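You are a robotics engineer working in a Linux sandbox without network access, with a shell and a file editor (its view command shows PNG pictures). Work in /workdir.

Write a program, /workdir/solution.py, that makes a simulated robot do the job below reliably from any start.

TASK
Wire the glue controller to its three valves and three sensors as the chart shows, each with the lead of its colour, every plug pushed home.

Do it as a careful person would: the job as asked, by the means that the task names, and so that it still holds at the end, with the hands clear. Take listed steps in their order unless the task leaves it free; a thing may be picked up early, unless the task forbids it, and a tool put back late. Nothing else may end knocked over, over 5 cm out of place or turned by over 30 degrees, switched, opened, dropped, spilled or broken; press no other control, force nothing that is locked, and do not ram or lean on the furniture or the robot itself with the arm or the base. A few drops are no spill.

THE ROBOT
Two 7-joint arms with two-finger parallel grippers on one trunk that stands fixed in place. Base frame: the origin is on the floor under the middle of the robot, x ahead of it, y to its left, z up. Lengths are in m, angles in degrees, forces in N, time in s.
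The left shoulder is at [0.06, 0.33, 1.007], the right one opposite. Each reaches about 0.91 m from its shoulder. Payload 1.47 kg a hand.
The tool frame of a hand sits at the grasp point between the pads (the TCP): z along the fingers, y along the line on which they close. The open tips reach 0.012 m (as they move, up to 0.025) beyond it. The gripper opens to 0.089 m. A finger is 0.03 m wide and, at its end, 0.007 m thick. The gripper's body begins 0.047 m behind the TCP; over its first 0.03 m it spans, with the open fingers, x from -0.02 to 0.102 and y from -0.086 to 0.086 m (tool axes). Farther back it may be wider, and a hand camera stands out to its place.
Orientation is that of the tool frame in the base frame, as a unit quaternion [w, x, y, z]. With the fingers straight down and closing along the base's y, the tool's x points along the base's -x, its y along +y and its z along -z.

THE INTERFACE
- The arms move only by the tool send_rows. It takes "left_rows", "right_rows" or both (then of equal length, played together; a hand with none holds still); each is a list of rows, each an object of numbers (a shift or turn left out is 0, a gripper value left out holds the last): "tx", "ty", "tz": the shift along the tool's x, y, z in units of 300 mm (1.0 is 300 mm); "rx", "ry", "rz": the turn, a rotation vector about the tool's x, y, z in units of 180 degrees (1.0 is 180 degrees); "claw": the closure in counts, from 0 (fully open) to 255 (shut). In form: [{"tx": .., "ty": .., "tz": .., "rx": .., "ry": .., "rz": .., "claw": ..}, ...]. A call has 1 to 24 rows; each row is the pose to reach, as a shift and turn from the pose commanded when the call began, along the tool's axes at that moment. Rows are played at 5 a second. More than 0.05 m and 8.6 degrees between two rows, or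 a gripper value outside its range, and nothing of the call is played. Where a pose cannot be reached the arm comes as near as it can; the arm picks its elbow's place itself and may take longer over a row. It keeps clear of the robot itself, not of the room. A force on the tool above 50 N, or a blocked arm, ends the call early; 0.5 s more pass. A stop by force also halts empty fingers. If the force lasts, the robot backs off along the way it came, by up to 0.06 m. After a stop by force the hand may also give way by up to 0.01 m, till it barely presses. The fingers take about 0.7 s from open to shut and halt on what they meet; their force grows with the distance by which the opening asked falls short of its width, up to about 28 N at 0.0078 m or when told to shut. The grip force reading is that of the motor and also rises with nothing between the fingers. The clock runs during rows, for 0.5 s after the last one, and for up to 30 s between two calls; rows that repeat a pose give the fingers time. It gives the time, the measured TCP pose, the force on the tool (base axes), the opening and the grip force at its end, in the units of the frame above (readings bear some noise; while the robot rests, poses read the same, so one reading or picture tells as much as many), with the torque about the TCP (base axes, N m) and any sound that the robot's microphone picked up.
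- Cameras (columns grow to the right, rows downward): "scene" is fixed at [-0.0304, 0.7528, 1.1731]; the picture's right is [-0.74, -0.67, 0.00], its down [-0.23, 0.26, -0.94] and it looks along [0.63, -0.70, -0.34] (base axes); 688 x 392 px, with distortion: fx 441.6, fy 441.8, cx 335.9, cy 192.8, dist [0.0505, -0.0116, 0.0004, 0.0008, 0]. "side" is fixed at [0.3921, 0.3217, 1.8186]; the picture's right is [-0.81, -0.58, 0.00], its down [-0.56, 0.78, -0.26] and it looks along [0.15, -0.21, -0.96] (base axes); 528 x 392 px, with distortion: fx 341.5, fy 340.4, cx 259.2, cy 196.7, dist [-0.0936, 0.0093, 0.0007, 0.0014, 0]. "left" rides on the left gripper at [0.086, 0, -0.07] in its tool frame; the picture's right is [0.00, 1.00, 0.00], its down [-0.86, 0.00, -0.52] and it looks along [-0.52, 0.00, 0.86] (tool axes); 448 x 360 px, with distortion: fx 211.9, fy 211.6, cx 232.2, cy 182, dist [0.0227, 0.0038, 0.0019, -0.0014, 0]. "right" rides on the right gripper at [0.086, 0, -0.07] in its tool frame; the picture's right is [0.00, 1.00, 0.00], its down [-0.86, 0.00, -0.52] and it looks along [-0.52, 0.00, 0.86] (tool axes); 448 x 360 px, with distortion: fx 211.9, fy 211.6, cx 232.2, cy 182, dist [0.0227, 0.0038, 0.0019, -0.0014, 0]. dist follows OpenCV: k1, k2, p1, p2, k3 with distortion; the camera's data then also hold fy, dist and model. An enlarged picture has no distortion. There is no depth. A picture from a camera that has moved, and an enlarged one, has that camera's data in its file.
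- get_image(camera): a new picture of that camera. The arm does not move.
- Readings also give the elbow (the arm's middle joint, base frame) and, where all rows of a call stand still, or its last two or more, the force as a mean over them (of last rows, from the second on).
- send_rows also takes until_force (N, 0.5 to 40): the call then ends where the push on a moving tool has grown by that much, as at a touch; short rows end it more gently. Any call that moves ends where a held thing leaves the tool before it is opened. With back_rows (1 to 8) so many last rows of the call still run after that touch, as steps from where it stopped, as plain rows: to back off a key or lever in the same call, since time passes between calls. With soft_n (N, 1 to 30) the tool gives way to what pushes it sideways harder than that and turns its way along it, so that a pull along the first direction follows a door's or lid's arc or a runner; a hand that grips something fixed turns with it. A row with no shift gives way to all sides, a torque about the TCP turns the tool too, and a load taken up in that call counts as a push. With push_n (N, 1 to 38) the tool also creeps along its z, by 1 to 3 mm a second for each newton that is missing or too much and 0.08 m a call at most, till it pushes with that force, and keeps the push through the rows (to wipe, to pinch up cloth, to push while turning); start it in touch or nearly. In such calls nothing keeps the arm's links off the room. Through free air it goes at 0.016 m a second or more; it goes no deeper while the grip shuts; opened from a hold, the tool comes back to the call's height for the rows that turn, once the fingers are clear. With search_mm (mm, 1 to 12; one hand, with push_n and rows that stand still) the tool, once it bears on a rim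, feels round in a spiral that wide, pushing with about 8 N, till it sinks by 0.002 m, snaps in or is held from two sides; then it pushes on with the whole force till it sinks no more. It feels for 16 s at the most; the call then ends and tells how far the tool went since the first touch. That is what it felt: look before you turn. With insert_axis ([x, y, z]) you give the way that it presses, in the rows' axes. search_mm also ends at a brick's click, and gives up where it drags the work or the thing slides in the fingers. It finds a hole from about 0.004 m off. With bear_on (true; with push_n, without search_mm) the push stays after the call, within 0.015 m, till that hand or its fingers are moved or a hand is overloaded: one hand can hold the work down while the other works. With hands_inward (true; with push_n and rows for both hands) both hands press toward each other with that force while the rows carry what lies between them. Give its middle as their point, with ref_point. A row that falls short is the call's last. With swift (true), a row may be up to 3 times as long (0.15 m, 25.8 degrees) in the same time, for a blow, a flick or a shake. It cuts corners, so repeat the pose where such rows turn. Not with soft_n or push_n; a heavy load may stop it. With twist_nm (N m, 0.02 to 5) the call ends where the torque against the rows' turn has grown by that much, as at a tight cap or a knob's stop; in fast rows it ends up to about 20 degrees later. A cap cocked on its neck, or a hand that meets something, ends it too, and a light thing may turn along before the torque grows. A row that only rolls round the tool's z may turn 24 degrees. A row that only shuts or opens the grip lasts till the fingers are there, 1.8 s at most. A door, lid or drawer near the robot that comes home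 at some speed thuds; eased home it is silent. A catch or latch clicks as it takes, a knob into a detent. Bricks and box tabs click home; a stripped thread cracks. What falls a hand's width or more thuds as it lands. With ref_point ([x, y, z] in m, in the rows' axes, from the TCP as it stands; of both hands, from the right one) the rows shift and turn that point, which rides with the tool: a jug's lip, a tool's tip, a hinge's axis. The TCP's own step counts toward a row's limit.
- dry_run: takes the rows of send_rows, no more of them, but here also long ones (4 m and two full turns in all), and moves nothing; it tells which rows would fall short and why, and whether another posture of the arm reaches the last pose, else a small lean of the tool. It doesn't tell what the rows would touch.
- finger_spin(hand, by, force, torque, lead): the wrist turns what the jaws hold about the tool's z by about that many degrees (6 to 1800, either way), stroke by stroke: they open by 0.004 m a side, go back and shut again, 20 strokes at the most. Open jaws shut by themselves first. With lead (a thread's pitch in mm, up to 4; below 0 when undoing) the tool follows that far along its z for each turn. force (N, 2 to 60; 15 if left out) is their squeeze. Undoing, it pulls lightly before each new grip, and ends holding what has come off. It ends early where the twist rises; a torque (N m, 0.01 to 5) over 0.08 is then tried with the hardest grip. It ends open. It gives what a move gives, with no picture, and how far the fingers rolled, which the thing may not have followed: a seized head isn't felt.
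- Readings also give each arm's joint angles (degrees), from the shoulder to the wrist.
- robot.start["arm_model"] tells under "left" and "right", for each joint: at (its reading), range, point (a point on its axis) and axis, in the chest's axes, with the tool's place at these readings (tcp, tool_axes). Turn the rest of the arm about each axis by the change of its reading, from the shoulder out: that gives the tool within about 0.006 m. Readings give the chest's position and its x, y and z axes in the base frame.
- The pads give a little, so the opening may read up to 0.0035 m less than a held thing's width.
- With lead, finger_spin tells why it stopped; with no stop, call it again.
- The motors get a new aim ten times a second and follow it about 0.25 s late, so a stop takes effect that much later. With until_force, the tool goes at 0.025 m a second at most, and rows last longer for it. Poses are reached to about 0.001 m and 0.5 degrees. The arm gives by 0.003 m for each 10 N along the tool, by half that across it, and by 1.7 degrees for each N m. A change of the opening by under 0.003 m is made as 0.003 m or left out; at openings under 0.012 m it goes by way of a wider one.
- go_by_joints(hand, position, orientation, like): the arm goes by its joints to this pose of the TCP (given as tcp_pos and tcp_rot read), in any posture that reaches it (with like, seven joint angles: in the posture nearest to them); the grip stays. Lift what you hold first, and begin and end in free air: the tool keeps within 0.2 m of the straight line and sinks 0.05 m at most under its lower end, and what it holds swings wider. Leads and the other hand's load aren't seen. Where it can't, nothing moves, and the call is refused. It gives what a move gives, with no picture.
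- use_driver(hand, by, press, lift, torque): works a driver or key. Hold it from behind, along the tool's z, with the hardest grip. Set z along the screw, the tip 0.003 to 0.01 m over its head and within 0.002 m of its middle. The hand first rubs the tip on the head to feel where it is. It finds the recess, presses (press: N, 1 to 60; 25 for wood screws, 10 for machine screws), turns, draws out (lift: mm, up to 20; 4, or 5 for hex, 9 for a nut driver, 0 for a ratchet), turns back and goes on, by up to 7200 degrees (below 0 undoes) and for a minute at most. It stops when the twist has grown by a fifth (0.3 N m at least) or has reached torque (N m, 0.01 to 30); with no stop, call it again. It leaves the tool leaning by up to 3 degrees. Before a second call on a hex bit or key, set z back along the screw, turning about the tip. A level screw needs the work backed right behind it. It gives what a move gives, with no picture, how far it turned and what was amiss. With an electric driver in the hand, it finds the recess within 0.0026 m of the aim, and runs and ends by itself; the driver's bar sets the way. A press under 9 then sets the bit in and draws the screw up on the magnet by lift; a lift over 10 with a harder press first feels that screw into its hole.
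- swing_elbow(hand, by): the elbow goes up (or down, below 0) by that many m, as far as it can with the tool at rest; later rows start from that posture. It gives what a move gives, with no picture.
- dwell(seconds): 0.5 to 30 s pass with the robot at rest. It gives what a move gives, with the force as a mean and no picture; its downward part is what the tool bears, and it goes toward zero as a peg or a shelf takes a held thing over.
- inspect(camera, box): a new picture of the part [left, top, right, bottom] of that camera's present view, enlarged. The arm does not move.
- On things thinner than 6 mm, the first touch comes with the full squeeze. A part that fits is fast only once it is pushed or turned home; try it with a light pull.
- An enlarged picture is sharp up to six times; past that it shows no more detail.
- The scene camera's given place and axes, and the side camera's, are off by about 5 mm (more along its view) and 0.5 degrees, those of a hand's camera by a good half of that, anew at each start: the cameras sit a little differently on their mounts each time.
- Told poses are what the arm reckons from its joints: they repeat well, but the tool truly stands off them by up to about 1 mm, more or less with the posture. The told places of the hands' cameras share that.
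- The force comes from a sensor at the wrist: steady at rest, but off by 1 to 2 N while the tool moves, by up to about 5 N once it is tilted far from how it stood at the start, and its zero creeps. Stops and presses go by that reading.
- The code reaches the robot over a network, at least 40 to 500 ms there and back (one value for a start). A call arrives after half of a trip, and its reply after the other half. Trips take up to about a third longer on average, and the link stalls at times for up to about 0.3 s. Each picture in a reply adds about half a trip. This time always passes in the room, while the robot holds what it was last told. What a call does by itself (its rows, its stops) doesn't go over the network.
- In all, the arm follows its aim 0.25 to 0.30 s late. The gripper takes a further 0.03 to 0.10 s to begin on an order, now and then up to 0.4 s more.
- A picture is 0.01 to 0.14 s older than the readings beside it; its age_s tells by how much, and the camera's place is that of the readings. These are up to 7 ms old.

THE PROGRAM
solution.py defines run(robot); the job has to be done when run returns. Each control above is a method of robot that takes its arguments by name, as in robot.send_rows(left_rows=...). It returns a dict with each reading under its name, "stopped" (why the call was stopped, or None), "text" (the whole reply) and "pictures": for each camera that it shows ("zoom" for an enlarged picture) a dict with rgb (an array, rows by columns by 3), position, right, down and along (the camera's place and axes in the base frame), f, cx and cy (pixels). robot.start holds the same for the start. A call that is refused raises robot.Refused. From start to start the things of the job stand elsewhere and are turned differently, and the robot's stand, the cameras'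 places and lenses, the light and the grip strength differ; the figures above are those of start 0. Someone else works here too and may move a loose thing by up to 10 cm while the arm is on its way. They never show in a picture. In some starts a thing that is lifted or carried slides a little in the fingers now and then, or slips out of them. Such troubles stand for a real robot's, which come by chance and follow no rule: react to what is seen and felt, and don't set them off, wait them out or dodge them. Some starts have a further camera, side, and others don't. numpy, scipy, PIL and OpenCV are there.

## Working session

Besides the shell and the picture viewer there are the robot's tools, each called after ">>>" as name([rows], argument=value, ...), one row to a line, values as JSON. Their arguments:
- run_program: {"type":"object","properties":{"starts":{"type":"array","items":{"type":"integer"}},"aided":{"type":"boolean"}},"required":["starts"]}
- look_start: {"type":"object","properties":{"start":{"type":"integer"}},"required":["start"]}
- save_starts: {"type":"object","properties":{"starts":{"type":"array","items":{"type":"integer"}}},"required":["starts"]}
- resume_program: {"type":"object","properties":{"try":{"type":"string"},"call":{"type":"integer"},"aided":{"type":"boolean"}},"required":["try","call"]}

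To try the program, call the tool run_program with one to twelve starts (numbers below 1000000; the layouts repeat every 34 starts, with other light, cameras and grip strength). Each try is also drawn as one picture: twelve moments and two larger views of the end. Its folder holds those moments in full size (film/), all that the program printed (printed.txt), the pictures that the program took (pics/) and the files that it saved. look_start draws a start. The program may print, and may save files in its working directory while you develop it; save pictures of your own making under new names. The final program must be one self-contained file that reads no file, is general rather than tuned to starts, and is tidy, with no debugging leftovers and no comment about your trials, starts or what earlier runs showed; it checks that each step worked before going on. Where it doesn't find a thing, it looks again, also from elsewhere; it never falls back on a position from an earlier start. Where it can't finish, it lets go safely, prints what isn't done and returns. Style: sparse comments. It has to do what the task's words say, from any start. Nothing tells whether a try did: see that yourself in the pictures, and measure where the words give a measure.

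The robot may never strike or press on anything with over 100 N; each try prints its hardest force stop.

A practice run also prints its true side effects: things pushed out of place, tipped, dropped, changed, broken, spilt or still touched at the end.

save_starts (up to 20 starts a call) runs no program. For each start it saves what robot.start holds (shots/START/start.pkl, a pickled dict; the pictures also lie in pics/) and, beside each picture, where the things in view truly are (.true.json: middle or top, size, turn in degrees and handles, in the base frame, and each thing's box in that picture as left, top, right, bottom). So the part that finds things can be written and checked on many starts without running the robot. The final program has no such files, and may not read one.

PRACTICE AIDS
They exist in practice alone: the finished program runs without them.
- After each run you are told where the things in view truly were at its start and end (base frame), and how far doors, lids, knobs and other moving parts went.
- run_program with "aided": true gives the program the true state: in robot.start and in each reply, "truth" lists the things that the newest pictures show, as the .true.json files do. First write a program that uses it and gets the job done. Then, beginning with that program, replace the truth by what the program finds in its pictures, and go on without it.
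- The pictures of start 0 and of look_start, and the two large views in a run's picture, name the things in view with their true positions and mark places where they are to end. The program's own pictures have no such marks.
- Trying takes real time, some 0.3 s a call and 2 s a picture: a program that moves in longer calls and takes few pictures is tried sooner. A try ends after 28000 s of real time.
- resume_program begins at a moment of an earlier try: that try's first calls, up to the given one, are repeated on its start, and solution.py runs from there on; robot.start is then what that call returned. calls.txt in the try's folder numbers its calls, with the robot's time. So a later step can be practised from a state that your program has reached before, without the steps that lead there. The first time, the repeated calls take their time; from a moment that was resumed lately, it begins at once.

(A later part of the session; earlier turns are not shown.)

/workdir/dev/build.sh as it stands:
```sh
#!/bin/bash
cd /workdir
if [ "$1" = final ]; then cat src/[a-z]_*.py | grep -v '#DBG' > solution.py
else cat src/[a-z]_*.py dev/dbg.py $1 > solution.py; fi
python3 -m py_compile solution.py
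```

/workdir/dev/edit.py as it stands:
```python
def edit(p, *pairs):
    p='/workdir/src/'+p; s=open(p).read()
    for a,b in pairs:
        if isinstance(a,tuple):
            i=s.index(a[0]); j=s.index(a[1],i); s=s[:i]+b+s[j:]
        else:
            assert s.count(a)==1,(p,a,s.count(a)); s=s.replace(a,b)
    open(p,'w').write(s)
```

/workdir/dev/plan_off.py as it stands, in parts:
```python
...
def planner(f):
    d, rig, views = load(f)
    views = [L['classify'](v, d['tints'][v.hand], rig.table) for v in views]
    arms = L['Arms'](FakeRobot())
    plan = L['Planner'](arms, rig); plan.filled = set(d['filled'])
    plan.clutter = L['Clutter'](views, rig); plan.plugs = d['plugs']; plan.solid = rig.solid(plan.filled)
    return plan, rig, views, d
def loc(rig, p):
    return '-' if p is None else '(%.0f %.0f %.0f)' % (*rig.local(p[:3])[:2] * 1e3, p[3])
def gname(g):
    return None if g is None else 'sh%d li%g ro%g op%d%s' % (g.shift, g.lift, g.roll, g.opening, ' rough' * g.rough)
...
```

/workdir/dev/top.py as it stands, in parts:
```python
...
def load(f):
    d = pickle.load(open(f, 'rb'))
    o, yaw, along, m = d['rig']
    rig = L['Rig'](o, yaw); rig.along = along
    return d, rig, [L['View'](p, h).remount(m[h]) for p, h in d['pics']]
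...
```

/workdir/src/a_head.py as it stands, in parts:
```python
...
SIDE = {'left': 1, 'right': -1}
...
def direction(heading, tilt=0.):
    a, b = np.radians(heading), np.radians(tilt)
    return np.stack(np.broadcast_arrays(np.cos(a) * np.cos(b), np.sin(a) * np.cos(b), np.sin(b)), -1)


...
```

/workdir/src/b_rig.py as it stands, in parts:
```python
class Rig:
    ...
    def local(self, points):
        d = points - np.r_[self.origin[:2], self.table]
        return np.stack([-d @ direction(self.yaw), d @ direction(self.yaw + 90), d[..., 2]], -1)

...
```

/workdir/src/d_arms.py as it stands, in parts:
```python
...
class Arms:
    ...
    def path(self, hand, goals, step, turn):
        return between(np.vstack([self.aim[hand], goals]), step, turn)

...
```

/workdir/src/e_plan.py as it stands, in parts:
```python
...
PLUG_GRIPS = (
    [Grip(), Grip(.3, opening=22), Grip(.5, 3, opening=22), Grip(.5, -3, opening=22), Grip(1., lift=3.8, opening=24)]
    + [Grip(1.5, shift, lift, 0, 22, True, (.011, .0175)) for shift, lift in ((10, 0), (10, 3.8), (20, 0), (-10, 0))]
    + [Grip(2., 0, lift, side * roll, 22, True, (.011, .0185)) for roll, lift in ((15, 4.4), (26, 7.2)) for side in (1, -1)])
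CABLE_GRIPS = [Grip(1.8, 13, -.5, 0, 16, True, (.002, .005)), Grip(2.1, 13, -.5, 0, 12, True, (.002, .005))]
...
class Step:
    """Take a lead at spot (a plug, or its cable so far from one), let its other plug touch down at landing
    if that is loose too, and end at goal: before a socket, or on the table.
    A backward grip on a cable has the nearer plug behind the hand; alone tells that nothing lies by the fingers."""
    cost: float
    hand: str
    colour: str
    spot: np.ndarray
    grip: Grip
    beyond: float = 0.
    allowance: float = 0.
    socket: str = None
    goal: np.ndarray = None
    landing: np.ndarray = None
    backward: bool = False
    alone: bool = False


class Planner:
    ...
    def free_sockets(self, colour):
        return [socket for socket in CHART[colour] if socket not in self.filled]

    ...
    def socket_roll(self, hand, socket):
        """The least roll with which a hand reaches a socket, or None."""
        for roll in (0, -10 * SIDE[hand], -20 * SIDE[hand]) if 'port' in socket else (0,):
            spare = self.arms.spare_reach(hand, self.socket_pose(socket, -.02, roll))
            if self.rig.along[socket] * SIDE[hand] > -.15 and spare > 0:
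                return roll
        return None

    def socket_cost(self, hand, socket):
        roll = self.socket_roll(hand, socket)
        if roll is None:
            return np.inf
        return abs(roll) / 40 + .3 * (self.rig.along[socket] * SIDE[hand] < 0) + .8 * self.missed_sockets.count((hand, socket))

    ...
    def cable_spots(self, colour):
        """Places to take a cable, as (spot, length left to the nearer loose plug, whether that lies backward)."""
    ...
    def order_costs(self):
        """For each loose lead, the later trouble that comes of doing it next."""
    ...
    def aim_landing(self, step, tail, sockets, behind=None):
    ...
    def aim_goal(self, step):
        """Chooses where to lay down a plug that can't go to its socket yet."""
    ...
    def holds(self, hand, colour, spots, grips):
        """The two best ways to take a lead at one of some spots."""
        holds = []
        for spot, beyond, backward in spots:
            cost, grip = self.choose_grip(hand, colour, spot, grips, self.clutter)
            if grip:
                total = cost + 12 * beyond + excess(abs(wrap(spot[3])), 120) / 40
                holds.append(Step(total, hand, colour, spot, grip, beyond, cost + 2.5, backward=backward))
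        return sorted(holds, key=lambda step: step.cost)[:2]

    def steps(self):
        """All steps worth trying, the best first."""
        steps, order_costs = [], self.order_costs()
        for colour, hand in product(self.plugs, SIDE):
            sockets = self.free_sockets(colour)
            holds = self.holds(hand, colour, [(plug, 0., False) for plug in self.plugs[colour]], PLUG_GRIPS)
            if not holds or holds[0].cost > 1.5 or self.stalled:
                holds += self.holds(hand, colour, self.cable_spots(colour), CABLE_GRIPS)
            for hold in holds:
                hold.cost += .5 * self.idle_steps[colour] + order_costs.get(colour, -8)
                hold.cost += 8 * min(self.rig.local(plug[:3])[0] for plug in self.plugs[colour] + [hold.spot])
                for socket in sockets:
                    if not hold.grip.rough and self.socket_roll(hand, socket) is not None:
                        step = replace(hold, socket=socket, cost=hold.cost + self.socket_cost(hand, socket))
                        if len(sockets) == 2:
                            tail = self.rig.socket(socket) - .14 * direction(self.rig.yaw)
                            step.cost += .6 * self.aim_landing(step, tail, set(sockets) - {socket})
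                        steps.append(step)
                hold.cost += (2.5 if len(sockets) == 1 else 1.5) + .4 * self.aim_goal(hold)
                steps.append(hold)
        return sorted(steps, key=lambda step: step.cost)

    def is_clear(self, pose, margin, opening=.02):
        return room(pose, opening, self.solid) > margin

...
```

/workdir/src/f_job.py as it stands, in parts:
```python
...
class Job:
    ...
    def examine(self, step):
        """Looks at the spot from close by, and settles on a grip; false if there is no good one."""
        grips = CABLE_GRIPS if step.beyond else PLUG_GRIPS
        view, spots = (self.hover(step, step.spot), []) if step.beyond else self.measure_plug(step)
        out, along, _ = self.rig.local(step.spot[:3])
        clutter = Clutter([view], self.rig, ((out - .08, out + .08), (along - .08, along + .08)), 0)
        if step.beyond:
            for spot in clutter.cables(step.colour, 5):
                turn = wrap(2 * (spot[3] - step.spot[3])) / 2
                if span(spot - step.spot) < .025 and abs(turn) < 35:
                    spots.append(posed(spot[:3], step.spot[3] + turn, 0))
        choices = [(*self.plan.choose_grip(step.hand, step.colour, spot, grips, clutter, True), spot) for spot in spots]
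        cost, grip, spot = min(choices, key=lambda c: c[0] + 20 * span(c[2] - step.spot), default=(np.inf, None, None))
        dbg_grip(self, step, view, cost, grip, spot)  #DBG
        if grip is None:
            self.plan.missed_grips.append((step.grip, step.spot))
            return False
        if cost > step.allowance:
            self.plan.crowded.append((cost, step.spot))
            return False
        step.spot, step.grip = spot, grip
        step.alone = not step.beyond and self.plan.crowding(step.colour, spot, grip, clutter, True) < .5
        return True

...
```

```bash
cd /workdir; mkdir -p old/v5; cp src/* old/v5/; cat > /tmp/cmp.py <<'EOF'
import sys, glob, re, pickle; sys.path.insert(0,'dev')
from plan_off import *
res={}
for r in sys.argv[2:]:
    files = sorted(glob.glob('runs/%s/*_map.pkl'%r), key=lambda f:int(f.split('/')[-1].split('_')[0]))[1:]
    for f in files:
        d=pickle.load(open(f,'rb'))
        if len(d['filled'])%2 or len(d['filled'])>=10: continue
        plan, rig, views, d = planner(f)
        S=plan.steps()
        s=S[0]; oc=plan.order_costs()
        res[f]='%s %s %.1f oc %.1f %s %s b%.2f -> %s' % (s.colour, s.hand, s.cost, oc.get(s.colour,-8), loc(rig,s.spot), gname(s.grip), s.beyond, s.socket or loc(rig,s.goal))
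pickle.dump(res,open(sys.argv[1],'wb'))
EOF
cat dev/data.py | head -30; time python3 /tmp/cmp.py /tmp/old.pkl 025_start3 025_start1 025_start33 024_start13 024_start18 025_start31 025_start30 024_start23
```

```text
import sys, glob, pickle, os
import numpy as np
def lib(*parts):
    ns = {}
    for p in parts or sorted(glob.glob('/workdir/src/[a-z]_*.py')):
        exec(compile(open(p).read(), p, 'exec'), ns)
    return ns
def old_store(L, s):
    """runs/010 data in the survey's form"""
    import json, cv2
    f = f'/tmp/store010_{s}.pkl'
    if os.path.exists(f): return pickle.load(open(f, 'rb'))
    st = {}
    for n in 'rl0 rl1 rr0 rr1 ml0 ml1 mr0 mr1'.split():
        r = pickle.load(open(f'/workdir/runs/010_start{s}/{n}.pkl', 'rb'))
        st[n] = dict(pic=r['pictures']['zoom'], hand='left' if n[1] == 'l' else 'right', truth=r['truth'])
    for h in ('left', 'right'):
        p = json.load(open(f'/workdir/runs/010_start{s}/pics/000_{h}.json')); p['rgb'] = cv2.imread(f'/workdir/runs/010_start{s}/pics/000_{h}.png')[..., ::-1].copy()
        st['s' + h[0]] = dict(pic=p, hand=h)
    V = {n: L['View'](d['pic'], d['hand']) for n, d in st.items()}
    rig = L['find_rig']([V[n] for n in V if n[0] == 'r'])
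    m, seen = L['calibrate'](rig, [V[n] for n in V if n[0] in 'rs'])
    st['rig'] = (rig.origin, rig.yaw, rig.along, m)
    pickle.dump(st, open(f, 'wb'))
    return st
def stores(L):
    for s in (4, 6, 9, 13, 14, 17, 19, 20, 21, 22): yield s, old_store(L, s)
    for f in sorted(glob.glob('/workdir/runs/012*/store.pkl')): yield int(f.split('start')[1].split('/')[0]), pickle.load(open(f, 'rb'))
def unpack(L, st):
    o, yaw, along, m = st['rig']
real	1m0.648s
user	0m59.736s
sys	0m1.037s
```

```bash
cd /workdir; cat > /tmp/e.py <<'EOF'
import sys; sys.path.insert(0,'dev')
from edit import edit
edit('e_plan.py',
("    allowance: float = 0.\n", "    crowding: float = 0.\n"),
("holds.append(Step(total, hand, colour, spot, grip, beyond, cost + 2.5, backward=backward))", "holds.append(Step(total, hand, colour, spot, grip, beyond, cost - grip.cost, backward=backward))"),
(("    def steps(self):", "    def is_clear"),
'''    def ways(self, hand, colour):
        """The steps that a hand can do with a lead."""
        sockets, steps = self.free_sockets(colour), []
        holds = self.holds(hand, colour, [(plug, 0., False) for plug in self.plugs[colour]], PLUG_GRIPS)
        if not holds or holds[0].cost > 1.5 or self.stalled:
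            holds += self.holds(hand, colour, self.cable_spots(colour), CABLE_GRIPS)
        for hold in holds:
            for socket in sockets:
                if not hold.grip.rough and self.socket_roll(hand, socket) is not None:
                    step = replace(hold, socket=socket, cost=hold.cost + self.socket_cost(hand, socket))
                    if len(sockets) == 2:
                        tail = self.rig.socket(socket) - .14 * direction(self.rig.yaw)
                        step.cost += .6 * self.aim_landing(step, tail, set(sockets) - {socket})
                    steps.append(step)
            hold.cost += (2.5 if len(sockets) == 1 else 1.5) + .4 * self.aim_goal(hold)
            steps.append(hold)
        return steps

    def steps(self):
        """All steps worth trying, the best first. What a lead costs in any case is no reason to put it off."""
        steps, order_costs = [], self.order_costs()
        for colour, plugs in self.plugs.items():
            ways = [step for hand in SIDE for step in self.ways(hand, colour)]
            unavoidable = min([step.cost - step.crowding for step in ways] + [6])
            for step in ways:
                step.cost += order_costs[colour] - .8 * unavoidable if colour in order_costs else -9
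                step.cost += .5 * self.idle_steps[colour] + 8 * min(self.rig.local(p[:3])[0] for p in plugs + [step.spot])
            steps += ways
        return sorted(steps, key=lambda step: step.cost)

'''))
edit('f_job.py', ("        if cost > step.allowance:", "        if cost > step.grip.cost + step.crowding + 2.5:"))
EOF
python3 /tmp/e.py; python3 /tmp/cmp.py /tmp/new.pkl 025_start3 025_start1 025_start33 024_start13 024_start18 025_start31 025_start30 024_start23; python3 - <<'EOF'
import pickle
a=pickle.load(open('/tmp/old.pkl','rb')); b=pickle.load(open('/tmp/new.pkl','rb'))
for k in a:
    if a[k].split()[0]!=b[k].split()[0]: print(k[5:-8], '\n   old', a[k], '\n   new', b[k])
print(len(a))
EOF
```

```text
025_start3/161 
   old blue left 2.9 oc 2.3 (125 -10 76) sh0 li0 ro0 op29 b0.00 -> valve C 
   new green left 1.3 oc 0.0 (53 209 58) sh13 li-0.5 ro0 op16 rough b0.03 -> (130 100 -60)
025_start3/226 
   old white right 2.4 oc 0.0 (214 -193 143) sh0 li0 ro0 op29 b0.00 -> photo eye 
   new green left 1.5 oc 0.0 (111 216 231) sh0 li4.4 ro15 op22 rough b0.00 -> (140 430 90)
025_start3/291 
   old yellow left 4.4 oc 2.6 (191 282 299) sh0 li0 ro0 op29 b0.00 -> valve B 
   new green left 1.5 oc 0.0 (111 216 231) sh0 li4.4 ro15 op22 rough b0.00 -> (140 410 90)
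025_start1/241 
   old white right 1.4 oc 0.0 (174 -249 85) sh0 li0 ro0 op29 b0.00 -> port 5 
   new green left 1.1 oc 0.0 (88 265 238) sh0 li4.4 ro15 op22 rough b0.00 -> (120 -90 -90)
024_start13/206 
   old black right 2.2 oc 0.7 (178 19 289) sh0 li0 ro0 op29 b0.00 -> pressure 
   new white right 1.7 oc 0.0 (185 -157 157) sh0 li0 ro0 op29 b0.00 -> port 5
024_start18/224 
   old white right 1.7 oc 0.0 (209 -261 87) sh0 li0 ro0 op29 b0.00 -> photo eye 
   new green right 1.7 oc 0.0 (78 269 61) sh13 li-0.5 ro0 op12 rough b0.04 -> (130 -70 60)
024_start18/234 
   old white right 1.7 oc 0.0 (209 -261 88) sh0 li0 ro0 op29 b0.00 -> photo eye 
   new green left 1.6 oc 0.0 (99 236 237) sh0 li3.8 ro0 op24 b0.00 -> port 4
025_start31/247 
   old black right 1.6 oc 0.0 (194 -33 268) sh0 li0 ro0 op29 b0.00 -> port 6 
   new green left 0.6 oc 0.0 (47 239 305) sh0 li0 ro0 op29 b0.00 -> port 4
025_start30/095 
   old yellow left 1.7 oc 0.0 (203 83 266) sh0 li0 ro0 op29 b0.00 -> port 2 
   new red right 1.4 oc 0.0 (34 -209 92) sh0 li7.2 ro-26 op22 rough b0.00 -> (100 190 90)
025_start30/226 
   old black right 2.5 oc 1.0 (222 -125 299) sh0 li0 ro0 op29 b0.00 -> port 6 
   new red right 1.4 oc 0.0 (33 -209 92) sh0 li7.2 ro-26 op22 rough b0.00 -> (110 -310 -60)
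024_start23/157 
   old black right 3.6 oc 2.0 (194 -26 264) sh0 li0 ro0 op29 b0.00 -> port 6 
   new red left 1.6 oc 0.0 (60 -210 -57) sh13 li-0.5 ro0 op16 rough b0.03 -> (130 30 -90)
024_start23/221 
   old blue right 4.1 oc 0.0 (51 -44 102) sh0 li7.2 ro-26 op22 rough b0.00 -> (110 330 60) 
   new red right 1.5 oc 0.0 (120 -213 125) sh10 li3.8 ro0 op22 rough b0.00 -> (130 280 60)
50
```

```bash
cd /workdir; for r in runs/02[0145]*/; do awk -v r=$r '/held thing/ {print r, prev; print "    ", substr($0,1,100); want=1} /MAP/ && want {print "    ", substr($0,1,200); want=0} /STEP/ {prev=substr($0,1,130)}' $r/log.txt; done; grep -h thud runs/02[145]*/log.txt | cut -c1-220
```

```text
runs/020_start7/ [191 415] STEP yellow left cost -4.3 (86 254 63) sh0 li0 ro0 op29 beyond 0.00 -> valve B landing -
     [199 436]    mv l [0.586, 0.21, 0.816, 0.03, 30.0, 0.0] err [-11.7, -27.1, 50.0, 35.1, 0.1, 0.1] F [
     [204 439] MAP red:(63 -195 99),(111 -201 97) yel: whi:(202 -247 84),(252 -244 85) bla:(242 -89 -71),(195 -73 -71)
runs/020_start9/ [264 580] STEP red right cost 5.4 (63 -255 91) sh13 li-0.5 ro0 op12 rough beyond 0.08 -> (110 -340 -60) landing (140 -260 105)
     [274 627]    mv r [0.481, -0.251, 0.771, -60.0, 30.0, 0.0] err [0.2, -0.5, 4.3, 0.0, -0.0, 0.0] F [0
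     [282 634] MAP red:(52 -221 -34),(92 -228 47) yel:(242 269 -179),(222 251 -152) blu:(80 23 86),(30 18 84) bla:(64 -201 19)
runs/021_start14/ [280 608] STEP black right cost 1.6 (191 -77 -122) sh0 li0 ro0 op29 beyond 0.00 -> pressure landing (130 -80 88)
     [288 629]    mv r [0.502, -0.108, 1.227, 19.908, 30.0, 0.0] err [-3.5, -33.1, -349.6, -130.3, -0.0, 
     [293 633] MAP whi:(209 -252 80),(255 -240 87) bla:(237 -58 -125),(206 -92 -124)
runs/024_start23/ [222 414] STEP blue right cost 4.1 (51 -44 102) sh0 li7.2 ro-26 op22 rough beyond 0.00 -> (110 330 60) landing (130 30 -91)
     [230 434]    mv r [0.621, -0.065, 1.244, 25.272, 41.396, 0.0] err [-32.4, -20.5, -324.1, 63.0, -9.2,
     [235 437] MAP red:(120 -213 126),(79 -184 124) blu:(169 -53 144),(119 -27 101) whi:(170 -164 82),(249 -173 100)
runs/025_start1/ [130 276] STEP blue left cost -7.3 (92 -61 -67) sh0 li0 ro0 op29 beyond 0.00 -> port 3 landing -
     [138 299]    mv l [0.486, -0.009, 0.815, -0.134, 30.0, 0.0] err [-13.2, -29.1, 57.3, -26.9, -0.1, -0
     [144 304] MAP yel:(231 242 -92),(181 240 -90) blu:(66 -21 -52) gre:(88 264 -122),(47 237 -124) whi:(224 -246 85),(174 -250 86) bla:(182 -166 -102),(231 -156 -102)
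runs/025_start28/ [198 346] STEP yellow left cost -7.4 (69 257 52) sh0 li0 ro0 op29 beyond 0.00 -> valve B landing -
     [206 362]    mv l [0.587, 0.259, 0.815, 0.059, 30.0, 0.0] err [-5.3, -43.9, 26.5, 52.2, 0.2, 0.0] F 
     [211 365] MAP red:(93 -178 102),(141 -187 100) yel:(90 281 64) whi:(192 -175 106),(241 -188 105) bla:(198 -24 -94),(248 -21 -94)
runs/025_start3/ [383 766] STEP green left cost 13.3 (74 182 -129) sh0 li7.2 ro26 op22 rough beyond 0.00 -> (150 400 90) landing (120 80 -84)
     [391 787]    mv l [0.513, 0.117, 1.245, -25.136, 30.0, 0.0] err [-27.6, 3.1, -336.2, -86.6, 0.1, 21.
     [397 793] MAP gre:(107 155 -133),(140 203 -136)
runs/025_start33/ [400 706] STEP red right cost 6.1 (48 -418 103) sh13 li-0.5 ro0 op16 rough beyond 0.18 -> (130 -30 -90) landing (130 30 90)
     [409 740]    mv r [0.5, -0.109, 1.007, -90.0, 30.0, 0.0] err [41.6, 74.1, -28.3, 125.1, 5.6, 0.1] F 
     [414 743] MAP red:(78 115 46),(63 103 53)
[285 554]    mv l [0.596, 0.072, 1.187, -21.811, 39.173, -0.073] err  F [1.2, -0.6, -0.4] w 0.0252 [15, 50, 93, 24, 92, -91, -161]  thud, thud
[288 629]    mv r [0.502, -0.108, 1.227, 19.908, 30.0, 0.0] err [-3.5, -33.1, -349.6, -130.3, -0.0, 0.1] F [0.1, 0.1, -0.1] w 0.0000 [28, 26, 5, 98, -20, 82, 150] stopped in row 5 (right hand): the held thing left the to
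[251 456]    mv r [0.556, -0.172, 1.244, 17.684, 30.0, 0.0] err  F [-0.3, 0.4, -0.5] w 0.0151 [-3, -11, 18, 94, 5, 66, -3]  thud
[230 434]    mv r [0.621, -0.065, 1.244, 25.272, 41.396, 0.0] err [-32.4, -20.5, -324.1, 63.0, -9.2, -21.3] F [-0.2, -0.5, -1.0] w 0.0000 [50, 12, -30, 121, 64, 31, -124] stopped in row 6 (right hand): the held thing lef
[138 299]    mv l [0.486, -0.009, 0.815, -0.134, 30.0, 0.0] err [-13.2, -29.1, 57.3, -26.9, -0.1, -0.1] F [0.5, 0.4, -0.3] w 0.0000 [81, 14, -39, 134, -6, 7, 24] stopped in row 9 (left hand): the held thing left the tool
```

```bash
cd /workdir; dev/build.sh
```

```text
(no output)
```

>>> run_program(starts=[37,38,39,40,41,42,44,45,53,54,55,56], aided=true)

```text
start 37: the program ran to its end; ended at 1118 s after 617 calls; force stops 0; side effects: none; picture: runs/026_start37/film.png
truly, at the start (base frame, m): red lead middle [0.456, -0.433, 0.744]; red plug middle [0.499, -0.313, 0.748], turned -149.0 degrees; red plug middle [0.54, -0.34, 0.748], turned -165.0 degrees; yellow lead middle [0.309, 0.298, 0.742]; yellow plug middle [0.345, 0.178, 0.748], turned -101.0 degrees; yellow plug middle [0.389, 0.201, 0.748], turned -133.0 degrees; blue lead middle [0.461, -0.22, 0.743]; blue plug middle [0.456, -0.092, 0.748], turned -106.0 degrees; blue plug middle [0.505, -0.104, 0.748], turned -104.0 degrees; white lead middle [0.398, -0.446, 0.744]; white plug middle [0.34, -0.334, 0.748], turned -6.0 degrees; white plug middle [0.388, -0.32, 0.748], turned -4.0 degrees; green lead middle [0.541, 0.229, 0.743]; green plug middle [0.468, 0.135, 0.748], turned -123.0 degrees; green plug middle [0.507, 0.104, 0.748], turned -131.0 degrees; black lead middle [0.352, -0.101, 0.743]
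truly, at the end (base frame, m): red lead middle [0.469, 0.158, 0.764]; red plug middle [0.565, 0.025, 0.792], turned 149.0 degrees; red plug middle [0.565, 0.29, 0.791], turned -176.0 degrees; yellow lead middle [0.46, 0.092, 0.776]; yellow plug middle [0.565, 0.21, 0.793], turned 25.0 degrees; yellow plug middle [0.565, -0.017, 0.792], turned 140.0 degrees; blue lead middle [0.478, 0.028, 0.768]; blue plug middle [0.565, 0.13, 0.792], turned -177.0 degrees; blue plug middle [0.565, -0.059, 0.793], turned -165.0 degrees; white lead middle [0.463, -0.22, 0.771]; white plug middle [0.565, -0.143, 0.793], turned -90.0 degrees; white plug middle [0.565, -0.29, 0.793], turned -90.0 degrees; green lead middle [0.48, -0.238, 0.778]; green plug middle [0.565, -0.37, 0.792], turned 104.0 degrees; green plug middle [0.565, -0.101, 0.792], turned -123.0 degrees; black lead middle [0.466, -0.316, 0.766]
All twelve plugs are home.

start 38: the program ran to its end; ended at 1242 s after 691 calls; force stops 0; side effects: none; picture: runs/026_start38/film.png
truly, at the start (base frame, m): red lead middle [0.58, -0.324, 0.743]; red plug middle [0.52, -0.212, 0.748], turned -72.0 degrees; red plug middle [0.568, -0.197, 0.748], turned -68.0 degrees; yellow lead middle [0.469, 0.325, 0.743]; yellow plug middle [0.404, 0.217, 0.748], turned 88.0 degrees; yellow plug middle [0.452, 0.2, 0.748], turned -110.0 degrees; blue lead middle [0.577, -0.083, 0.743]; blue plug middle [0.553, 0.041, 0.748], turned -90.0 degrees; blue plug middle [0.603, 0.04, 0.748], turned -87.0 degrees; white lead middle [0.477, -0.273, 0.743]; white plug middle [0.411, -0.165, 0.748], turned -65.0 degrees; white plug middle [0.458, -0.148, 0.748], turned -69.0 degrees; green lead middle [0.5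, 0.355, 0.745]; green plug middle [0.51, 0.227, 0.748], turned -40.0 degrees; green plug middle [0.558, 0.244, 0.748], turned -40.0 degrees; black lead middle [0.44, 0.138, 0.743]
truly, at the end (base frame, m): red lead middle [0.558, 0.26, 0.782]; red plug middle [0.615, 0.125, 0.792], turned -144.0 degrees; red plug middle [0.615, 0.389, 0.792], turned -91.0 degrees; yellow lead middle [0.508, 0.199, 0.765]; yellow plug middle [0.614, 0.083, 0.792], turned 143.0 degrees; yellow plug middle [0.615, 0.31, 0.793], turned 18.0 degrees; blue lead middle [0.532, 0.128, 0.756]; blue plug middle [0.679, 0.166, 0.756], turned -143.0 degrees; blue plug middle [0.615, 0.041, 0.792], turned -21.0 degrees; white lead middle [0.512, -0.112, 0.766]; white plug middle [0.615, -0.19, 0.792], turned -176.0 degrees; white plug middle [0.615, -0.043, 0.792], turned -32.0 degrees; green lead middle [0.539, -0.133, 0.784]; green plug middle [0.615, -0.001, 0.793], turned 176.0 degrees; green plug middle [0.615, -0.269, 0.792], turned -21.0 degrees; black lead middle [0.551, -0.198, 0.781]
Not plugged: valve C

start 39: the program ran to its end; ended at 1161 s after 653 calls; force stops 0; side effects: none; picture: runs/026_start39/film.png
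truly, at the start (base frame, m): red lead middle [0.548, -0.327, 0.743]; red plug middle [0.492, -0.219, 0.748], turned -64.0 degrees; red plug middle [0.537, -0.197, 0.748], turned -56.0 degrees; yellow lead middle [0.405, 0.35, 0.743]; yellow plug middle [0.361, 0.232, 0.748], turned -104.0 degrees; yellow plug middle [0.41, 0.224, 0.748], turned -102.0 degrees; blue lead middle [0.494, -0.023, 0.743]; blue plug middle [0.487, 0.103, 0.748], turned -97.0 degrees; blue plug middle [0.536, 0.096, 0.748], turned -94.0 degrees; white lead middle [0.375, -0.299, 0.743]; white plug middle [0.332, -0.18, 0.748], turned -76.0 degrees; white plug middle [0.382, -0.173, 0.748], turned -81.0 degrees; green lead middle [0.534, 0.402, 0.743]; green plug middle [0.467, 0.294, 0.748], turned -105.0 degrees; green plug middle [0.514, 0.277, 0.748], turned -109.0 degrees; black lead middle [0.325, 0.125, 0.743]
truly, at the end (base frame, m): red lead middle [0.47, 0.259, 0.78]; red plug middle [0.565, 0.125, 0.792], turned -142.0 degrees; red plug middle [0.565, 0.39, 0.792], turned 90.0 degrees; yellow lead middle [0.466, 0.202, 0.775]; yellow plug middle [0.565, 0.31, 0.792], turned -90.0 degrees; yellow plug middle [0.565, 0.083, 0.792], turned 33.0 degrees; blue lead middle [0.452, 0.144, 0.773]; blue plug middle [0.565, 0.23, 0.792], turned 178.0 degrees; blue plug middle [0.565, 0.041, 0.792], turned 89.0 degrees; white lead middle [0.454, -0.121, 0.775]; white plug middle [0.565, -0.19, 0.793], turned -90.0 degrees; white plug middle [0.565, -0.043, 0.792], turned -135.0 degrees; green lead middle [0.487, -0.142, 0.771]; green plug middle [0.565, -0.001, 0.792], turned 77.0 degrees; green plug middle [0.565, -0.27, 0.793], turned 40.0 degrees; black lead middle [0.488, -0.217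, 0.771]
All twelve plugs are home.

start 40: the program ran to its end; ended at 1045 s after 535 calls; force stops 0; side effects: tw yellow lead a on the floor; tw yellow lead b on the floor; picture: runs/026_start40/film.png
truly, at the start (base frame, m): red lead middle [0.593, -0.351, 0.743]; red plug middle [0.594, -0.225, 0.748], turned -101.0 degrees; red plug middle [0.643, -0.235, 0.748], turned -95.0 degrees; yellow lead middle [0.393, 0.321, 0.73]; yellow plug middle [0.432, 0.204, 0.748], turned -157.0 degrees; yellow plug middle [0.459, 0.222, 0.748], turned -146.0 degrees; blue lead middle [0.649, -0.1, 0.743]; blue plug middle [0.59, -0.001, 0.748], turned -60.0 degrees; blue plug middle [0.63, 0.028, 0.748], turned -49.0 degrees; white lead middle [0.523, -0.411, 0.744]; white plug middle [0.448, -0.314, 0.748], turned -3.0 degrees; white plug middle [0.468, -0.297, 0.748], turned -24.0 degrees; green lead middle [0.515, 0.288, 0.743]; green plug middle [0.549, 0.166, 0.748], turned -54.0 degrees; green plug middle [0.593, 0.189, 0.748], turned -67.0 degrees; black lead middle [0.463, 0.048, 0.743]
truly, at the end (base frame, m): red lead middle [0.573, 0.207, 0.774]; red plug middle [0.665, 0.075, 0.792], turned -171.0 degrees; red plug middle [0.665, 0.34, 0.793], turned -160.0 degrees; yellow lead middle [0.273, 0.235, 0.003]; yellow plug middle [0.431, 0.196, 0.008], turned -5.0 degrees; yellow plug middle [0.296, 0.394, 0.008], turned 23.0 degrees; blue lead middle [0.567, 0.091, 0.776]; blue plug middle [0.665, 0.18, 0.793], turned 176.0 degrees; blue plug middle [0.664, -0.009, 0.792], turned 90.0 degrees; white lead middle [0.556, -0.172, 0.782]; white plug middle [0.664, -0.24, 0.792], turned 149.0 degrees; white plug middle [0.665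, -0.093, 0.793], turned 174.0 degrees; green lead middle [0.581, -0.192, 0.774]; green plug middle [0.665, -0.32, 0.792], turned -90.0 degrees; green plug middle [0.664, -0.051, 0.792], turned -57.0 degrees; black lead middle [0.563, -0.259, 0.778]
Not plugged: valve B, port 2

start 41: the program ran to its end; ended at 1015 s after 572 calls; force stops 0; side effects: none; picture: runs/026_start41/film.png
truly, at the start (base frame, m): red lead middle [0.611, -0.401, 0.743]; red plug middle [0.57, -0.281, 0.748], turned -81.0 degrees; red plug middle [0.619, -0.275, 0.748], turned -77.0 degrees; yellow lead middle [0.523, 0.263, 0.743]; yellow plug middle [0.455, 0.157, 0.748], turned -117.0 degrees; yellow plug middle [0.502, 0.138, 0.748], turned -115.0 degrees; blue lead middle [0.574, -0.109, 0.743]; blue plug middle [0.581, 0.017, 0.748], turned -103.0 degrees; blue plug middle [0.629, 0.005, 0.748], turned -100.0 degrees; white lead middle [0.444, -0.45, 0.743]; white plug middle [0.43, -0.325, 0.748], turned -89.0 degrees; white plug middle [0.48, -0.329, 0.748], turned -94.0 degrees; green lead middle [0.645, 0.287, 0.743]; green plug middle [0.606, 0.167, 0.748], turned -91.0 degrees; green plug middle [0.656, 0.161, 0.748], turned -95.0 degrees; black lead middle [0.421, -0.045, 0.743]
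truly, at the end (base frame, m): red lead middle [0.565, 0.162, 0.781]; red plug middle [0.665, 0.29, 0.792], turned 157.0 degrees; red plug middle [0.665, 0.026, 0.792], turned 43.0 degrees; yellow lead middle [0.566, 0.101, 0.773]; yellow plug middle [0.665, 0.21, 0.793], turned -90.0 degrees; yellow plug middle [0.665, -0.017, 0.793], turned 34.0 degrees; blue lead middle [0.569, 0.036, 0.769]; blue plug middle [0.665, -0.059, 0.792], turned 145.0 degrees; blue plug middle [0.665, 0.13, 0.792], turned -140.0 degrees; white lead middle [0.557, -0.217, 0.78]; white plug middle [0.665, -0.29, 0.792], turned 130.0 degrees; white plug middle [0.665, -0.143, 0.792], turned 129.0 degrees; green lead middle [0.584, -0.234, 0.771]; green plug middle [0.665, -0.101, 0.792], turned -147.0 degrees; green plug middle [0.665, -0.37, 0.792], turned -159.0 degrees; black lead middle [0.562, -0.313, 0.782]
All twelve plugs are home.

start 42: the program ran to its end; ended at 1150 s after 599 calls; force stops 0; side effects: none; picture: runs/026_start42/film.png
truly, at the start (base frame, m): red lead middle [0.577, -0.321, 0.743]; red plug middle [0.56, -0.195, 0.748], turned -92.0 degrees; red plug middle [0.61, -0.199, 0.748], turned -89.0 degrees; yellow lead middle [0.539, 0.464, 0.743]; yellow plug middle [0.461, 0.365, 0.748], turned -122.0 degrees; yellow plug middle [0.506, 0.342, 0.748], turned -120.0 degrees; blue lead middle [0.575, 0.02, 0.743]; blue plug middle [0.56, 0.146, 0.748], turned -94.0 degrees; blue plug middle [0.61, 0.141, 0.748], turned -91.0 degrees; white lead middle [0.471, -0.312, 0.743]; white plug middle [0.438, -0.19, 0.748], turned -81.0 degrees; white plug middle [0.488, -0.186, 0.748], turned -85.0 degrees; green lead middle [0.64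, 0.401, 0.743]; green plug middle [0.587, 0.291, 0.748], turned -109.0 degrees; green plug middle [0.635, 0.275, 0.748], turned -109.0 degrees; black lead middle [0.398, 0.016, 0.74]
truly, at the end (base frame, m): red lead middle [0.578, 0.307, 0.774]; red plug middle [0.665, 0.175, 0.792], turned 26.0 degrees; red plug middle [0.665, 0.44, 0.792], turned -41.0 degrees; yellow lead middle [0.564, 0.252, 0.768]; yellow plug middle [0.665, 0.36, 0.792], turned 62.0 degrees; yellow plug middle [0.665, 0.133, 0.792], turned 166.0 degrees; blue lead middle [0.552, 0.187, 0.767]; blue plug middle [0.665, 0.28, 0.792], turned 176.0 degrees; blue plug middle [0.665, 0.091, 0.792], turned -131.0 degrees; white lead middle [0.62, -0.081, 0.771]; white plug middle [0.665, -0.141, 0.792], turned 54.0 degrees; white plug middle [0.665, 0.007, 0.792], turned -147.0 degrees; green lead middle [0.594, -0.083, 0.77]; green plug middle [0.665, 0.049, 0.792], turned 36.0 degrees; green plug middle [0.665, -0.22, 0.792], turned 64.0 degrees; black lead middle [0.59, -0.166, 0.768]
All twelve plugs are home.

start 44: the program ran to its end; ended at 1105 s after 631 calls; force stops 0; side effects: none; picture: runs/026_start44/film.png
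truly, at the start (base frame, m): red lead middle [0.48, -0.32, 0.743]; red plug middle [0.453, -0.196, 0.748], turned -87.0 degrees; red plug middle [0.495, -0.195, 0.748], turned -80.0 degrees; yellow lead middle [0.336, 0.399, 0.744]; yellow plug middle [0.354, 0.27, 0.748], turned -138.0 degrees; yellow plug middle [0.403, 0.296, 0.748], turned -72.0 degrees; blue lead middle [0.478, -0.078, 0.743]; blue plug middle [0.486, 0.048, 0.748], turned -102.0 degrees; blue plug middle [0.535, 0.035, 0.748], turned -103.0 degrees; white lead middle [0.398, -0.288, 0.743]; white plug middle [0.344, -0.173, 0.748], turned -70.0 degrees; white plug middle [0.389, -0.163, 0.748], turned -78.0 degrees; green lead middle [0.399, 0.315, 0.743]; green plug middle [0.436, 0.195, 0.748], turned -56.0 degrees; green plug middle [0.48, 0.219, 0.748], turned -60.0 degrees; black lead middle [0.362, 0.056, 0.743]
truly, at the end (base frame, m): red lead middle [0.473, 0.26, 0.769]; red plug middle [0.565, 0.125, 0.792], turned 69.0 degrees; red plug middle [0.565, 0.39, 0.792], turned 90.0 degrees; yellow lead middle [0.478, 0.198, 0.772]; yellow plug middle [0.565, 0.31, 0.792], turned -29.0 degrees; yellow plug middle [0.565, 0.083, 0.793], turned 2.0 degrees; blue lead middle [0.472, 0.131, 0.771]; blue plug middle [0.565, 0.23, 0.792], turned -87.0 degrees; blue plug middle [0.565, 0.041, 0.792], turned 146.0 degrees; white lead middle [0.464, -0.116, 0.773]; white plug middle [0.565, -0.043, 0.793], turned -131.0 degrees; white plug middle [0.565, -0.19, 0.792], turned 140.0 degrees; green lead middle [0.472, -0.138, 0.773]; green plug middle [0.565, -0.001, 0.792], turned 31.0 degrees; green plug middle [0.565, -0.27, 0.792], turned -65.0 degrees; black lead middle [0.466, -0.216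, 0.766]
All twelve plugs are home.

start 45: the program ran to its end; ended at 1264 s after 632 calls; force stops 0; side effects: none; picture: runs/026_start45/film.png
truly, at the start (base frame, m): red lead middle [0.595, -0.417, 0.743]; red plug middle [0.538, -0.307, 0.748], turned -67.0 degrees; red plug middle [0.585, -0.289, 0.748], turned -61.0 degrees; yellow lead middle [0.449, 0.253, 0.743]; yellow plug middle [0.41, 0.133, 0.748], turned -102.0 degrees; yellow plug middle [0.46, 0.127, 0.748], turned -103.0 degrees; blue lead middle [0.516, -0.229, 0.743]; blue plug middle [0.544, -0.105, 0.748], turned -113.0 degrees; blue plug middle [0.59, -0.126, 0.748], turned -110.0 degrees; white lead middle [0.38, -0.363, 0.743]; white plug middle [0.392, -0.237, 0.748], turned -102.0 degrees; white plug middle [0.44, -0.252, 0.748], turned -102.0 degrees; green lead middle [0.506, 0.164, 0.743]; green plug middle [0.472, 0.042, 0.748], turned -90.0 degrees; green plug middle [0.522, 0.04, 0.748], turned -95.0 degrees; black lead middle [0.418, -0.01, 0.743]
truly, at the end (base frame, m): red lead middle [0.514, 0.159, 0.768]; red plug middle [0.615, 0.29, 0.792], turned 161.0 degrees; red plug middle [0.615, 0.025, 0.792], turned 144.0 degrees; yellow lead middle [0.533, 0.096, 0.796]; yellow plug middle [0.615, 0.21, 0.792], turned -90.0 degrees; yellow plug middle [0.615, -0.017, 0.792], turned 34.0 degrees; blue lead middle [0.514, 0.031, 0.77]; blue plug middle [0.615, -0.059, 0.792], turned -116.0 degrees; blue plug middle [0.615, 0.13, 0.792], turned -82.0 degrees; white lead middle [0.506, -0.223, 0.781]; white plug middle [0.615, -0.29, 0.792], turned 159.0 degrees; white plug middle [0.615, -0.143, 0.792], turned 156.0 degrees; green lead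 middle [0.535, -0.236, 0.774]; green plug middle [0.615, -0.101, 0.792], turned 45.0 degrees; green plug middle [0.615, -0.37, 0.792], turned 23.0 degrees; black lead middle [0.514, -0.31, 0.775]
All twelve plugs are home.

start 53: the program ran to its end; ended at 915 s after 562 calls; force stops 0; side effects: none; picture: runs/026_start53/film.png
truly, at the start (base frame, m): red lead middle [0.64, -0.405, 0.743]; red plug middle [0.578, -0.294, 0.748], turned -71.0 degrees; red plug middle [0.626, -0.279, 0.748], turned -67.0 degrees; yellow lead middle [0.503, 0.276, 0.743]; yellow plug middle [0.444, 0.165, 0.748], turned -112.0 degrees; yellow plug middle [0.492, 0.151, 0.748], turned -110.0 degrees; blue lead middle [0.608, -0.135, 0.743]; blue plug middle [0.577, -0.013, 0.748], turned -87.0 degrees; blue plug middle [0.627, -0.01, 0.748], turned -83.0 degrees; white lead middle [0.483, -0.44, 0.743]; white plug middle [0.465, -0.315, 0.748], turned -88.0 degrees; white plug middle [0.515, -0.318, 0.748], turned -92.0 degrees; green lead middle [0.616, 0.272, 0.743]; green plug middle [0.595, 0.147, 0.748], turned -83.0 degrees; green plug middle [0.645, 0.149, 0.748], turned -87.0 degrees; black lead middle [0.521, -0.075, 0.743]
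truly, at the end (base frame, m): red lead middle [0.585, 0.157, 0.773]; red plug middle [0.665, 0.025, 0.792], turned 94.0 degrees; red plug middle [0.665, 0.29, 0.792], turned 116.0 degrees; yellow lead middle [0.563, 0.103, 0.768]; yellow plug middle [0.665, 0.21, 0.792], turned -120.0 degrees; yellow plug middle [0.665, -0.017, 0.793], turned -22.0 degrees; blue lead middle [0.569, 0.035, 0.769]; blue plug middle [0.665, -0.059, 0.792], turned 67.0 degrees; blue plug middle [0.665, 0.13, 0.792], turned 119.0 degrees; white lead middle [0.564, -0.213, 0.77]; white plug middle [0.665, -0.29, 0.793], turned 148.0 degrees; white plug middle [0.665, -0.143, 0.792], turned -97.0 degrees; green lead middle [0.59, -0.234, 0.771]; green plug middle [0.665, -0.101, 0.792], turned 69.0 degrees; green plug middle [0.665, -0.37, 0.793], turned 23.0 degrees; black lead middle [0.566, -0.318, 0.766]
All twelve plugs are home.

start 54: the program ran to its end; ended at 945 s after 579 calls; force stops 0; side effects: none; picture: runs/026_start54/film.png
truly, at the start (base frame, m): red lead middle [0.488, -0.272, 0.745]; red plug middle [0.467, -0.155, 0.751], turned -118.0 degrees; red plug middle [0.518, -0.142, 0.748], turned -18.0 degrees; yellow lead middle [0.377, 0.379, 0.743]; yellow plug middle [0.361, 0.254, 0.748], turned 94.0 degrees; yellow plug middle [0.411, 0.258, 0.748], turned -90.0 degrees; blue lead middle [0.469, -0.083, 0.743]; blue plug middle [0.438, 0.04, 0.748], turned -85.0 degrees; blue plug middle [0.488, 0.042, 0.748], turned -83.0 degrees; white lead middle [0.423, -0.267, 0.744]; white plug middle [0.374, -0.148, 0.748], turned 5.0 degrees; white plug middle [0.421, -0.145, 0.748], turned -22.0 degrees; green lead middle [0.54, 0.393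, 0.743]; green plug middle [0.483, 0.282, 0.748], turned -106.0 degrees; green plug middle [0.53, 0.265, 0.748], turned -109.0 degrees; black lead middle [0.365, 0.185, 0.743]
truly, at the end (base frame, m): red lead middle [0.463, 0.298, 0.782]; red plug middle [0.565, 0.44, 0.792], turned 114.0 degrees; red plug middle [0.565, 0.175, 0.792], turned -90.0 degrees; yellow lead middle [0.472, 0.256, 0.773]; yellow plug middle [0.565, 0.36, 0.791], turned -90.0 degrees; yellow plug middle [0.565, 0.133, 0.792], turned 1.0 degrees; blue lead middle [0.47, 0.183, 0.768]; blue plug middle [0.565, 0.091, 0.792], turned 127.0 degrees; blue plug middle [0.565, 0.28, 0.792], turned 72.0 degrees; white lead middle [0.448, -0.071, 0.777]; white plug middle [0.565, 0.007, 0.793], turned -89.0 degrees; white plug middle [0.565, -0.14, 0.793], turned 90.0 degrees; green lead middle [0.48, -0.094, 0.779]; green plug middle [0.565, 0.049, 0.792], turned -14.0 degrees; green plug middle [0.565, -0.22, 0.792], turned -113.0 degrees; black lead middle [0.466, -0.162, 0.783]
All twelve plugs are home.

start 55: the program ran to its end; ended at 1264 s after 637 calls; force stops 0; side effects: none; picture: runs/026_start55/film.png
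truly, at the start (base frame, m): red lead middle [0.448, -0.426, 0.744]; red plug middle [0.436, -0.302, 0.748], turned -94.0 degrees; red plug middle [0.485, -0.304, 0.748], turned 113.0 degrees; yellow lead middle [0.427, 0.323, 0.743]; yellow plug middle [0.37, 0.21, 0.748], turned -110.0 degrees; yellow plug middle [0.419, 0.197, 0.748], turned -126.0 degrees; blue lead middle [0.492, -0.225, 0.743]; blue plug middle [0.45, -0.145, 0.748], turned -83.0 degrees; blue plug middle [0.494, -0.12, 0.748], turned -66.0 degrees; white lead middle [0.39, -0.452, 0.744]; white plug middle [0.344, -0.33, 0.748], turned -60.0 degrees; white plug middle [0.395, -0.33, 0.748], turned -78.0 degrees; green lead middle [0.443, 0.241, 0.75]; green plug middle [0.432, 0.119, 0.748], turned -102.0 degrees; green plug middle [0.481, 0.123, 0.748], turned -87.0 degrees; black lead middle [0.379, -0.021, 0.743]
truly, at the end (base frame, m): red lead middle [0.469, 0.153, 0.783]; red plug middle [0.565, 0.025, 0.792], turned 168.0 degrees; red plug middle [0.565, 0.29, 0.793], turned -143.0 degrees; yellow lead middle [0.474, 0.104, 0.775]; yellow plug middle [0.565, 0.21, 0.792], turned -90.0 degrees; yellow plug middle [0.565, -0.017, 0.792], turned 75.0 degrees; blue lead middle [0.472, 0.058, 0.769]; blue plug middle [0.565, -0.059, 0.792], turned 48.0 degrees; blue plug middle [0.565, 0.13, 0.792], turned -82.0 degrees; white lead middle [0.462, -0.221, 0.77]; white plug middle [0.565, -0.143, 0.793], turned -90.0 degrees; white plug middle [0.565, -0.29, 0.793], turned 9.0 degrees; green lead middle [0.525, -0.239, 0.773]; green plug middle [0.565, -0.37, 0.793], turned -90.0 degrees; green plug middle [0.565, -0.101, 0.792], turned 66.0 degrees; black lead middle [0.469, -0.315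, 0.772]
All twelve plugs are home.

start 56: the program ran to its end; ended at 2167 s after 1250 calls; force stops 0; side effects: none; picture: runs/026_start56/film.png
truly, at the start (base frame, m): red lead middle [0.475, -0.483, 0.745]; red plug middle [0.522, -0.366, 0.748], turned -159.0 degrees; red plug middle [0.568, -0.395, 0.748], turned -180.0 degrees; yellow lead middle [0.423, 0.22, 0.743]; yellow plug middle [0.383, 0.1, 0.748], turned -103.0 degrees; yellow plug middle [0.433, 0.094, 0.748], turned -100.0 degrees; blue lead middle [0.58, -0.288, 0.743]; blue plug middle [0.51, -0.183, 0.748], turned -66.0 degrees; blue plug middle [0.556, -0.164, 0.748], turned -64.0 degrees; white lead middle [0.469, -0.47, 0.745]; white plug middle [0.421, -0.351, 0.748], turned -11.0 degrees; white plug middle [0.475, -0.344, 0.748], turned 99.0 degrees; green lead middle [0.581, 0.205, 0.743]; green plug middle [0.499, 0.112, 0.748], turned -122.0 degrees; green plug middle [0.54, 0.083, 0.748], turned -125.0 degrees; black lead middle [0.43, -0.077, 0.743]
truly, at the end (base frame, m): red lead middle [0.516, 0.11, 0.772]; red plug middle [0.615, -0.025, 0.792], turned 30.0 degrees; red plug middle [0.615, 0.24, 0.792], turned 95.0 degrees; yellow lead middle [0.518, 0.05, 0.782]; yellow plug middle [0.615, 0.16, 0.793], turned 33.0 degrees; yellow plug middle [0.615, -0.067, 0.793], turned -15.0 degrees; blue lead middle [0.51, -0.007, 0.764]; blue plug middle [0.615, -0.109, 0.792], turned 89.0 degrees; blue plug middle [0.615, 0.08, 0.792], turned 29.0 degrees; white lead middle [0.51, -0.268, 0.765]; white plug middle [0.615, -0.34, 0.792], turned -136.0 degrees; white plug middle [0.615, -0.193, 0.792], turned -80.0 degrees; green lead middle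 [0.524, -0.285, 0.775]; green plug middle [0.615, -0.151, 0.792], turned 36.0 degrees; green plug middle [0.615, -0.42, 0.793], turned -33.0 degrees; black lead middle [0.517, -0.363, 0.79]
All twelve plugs are home.
```

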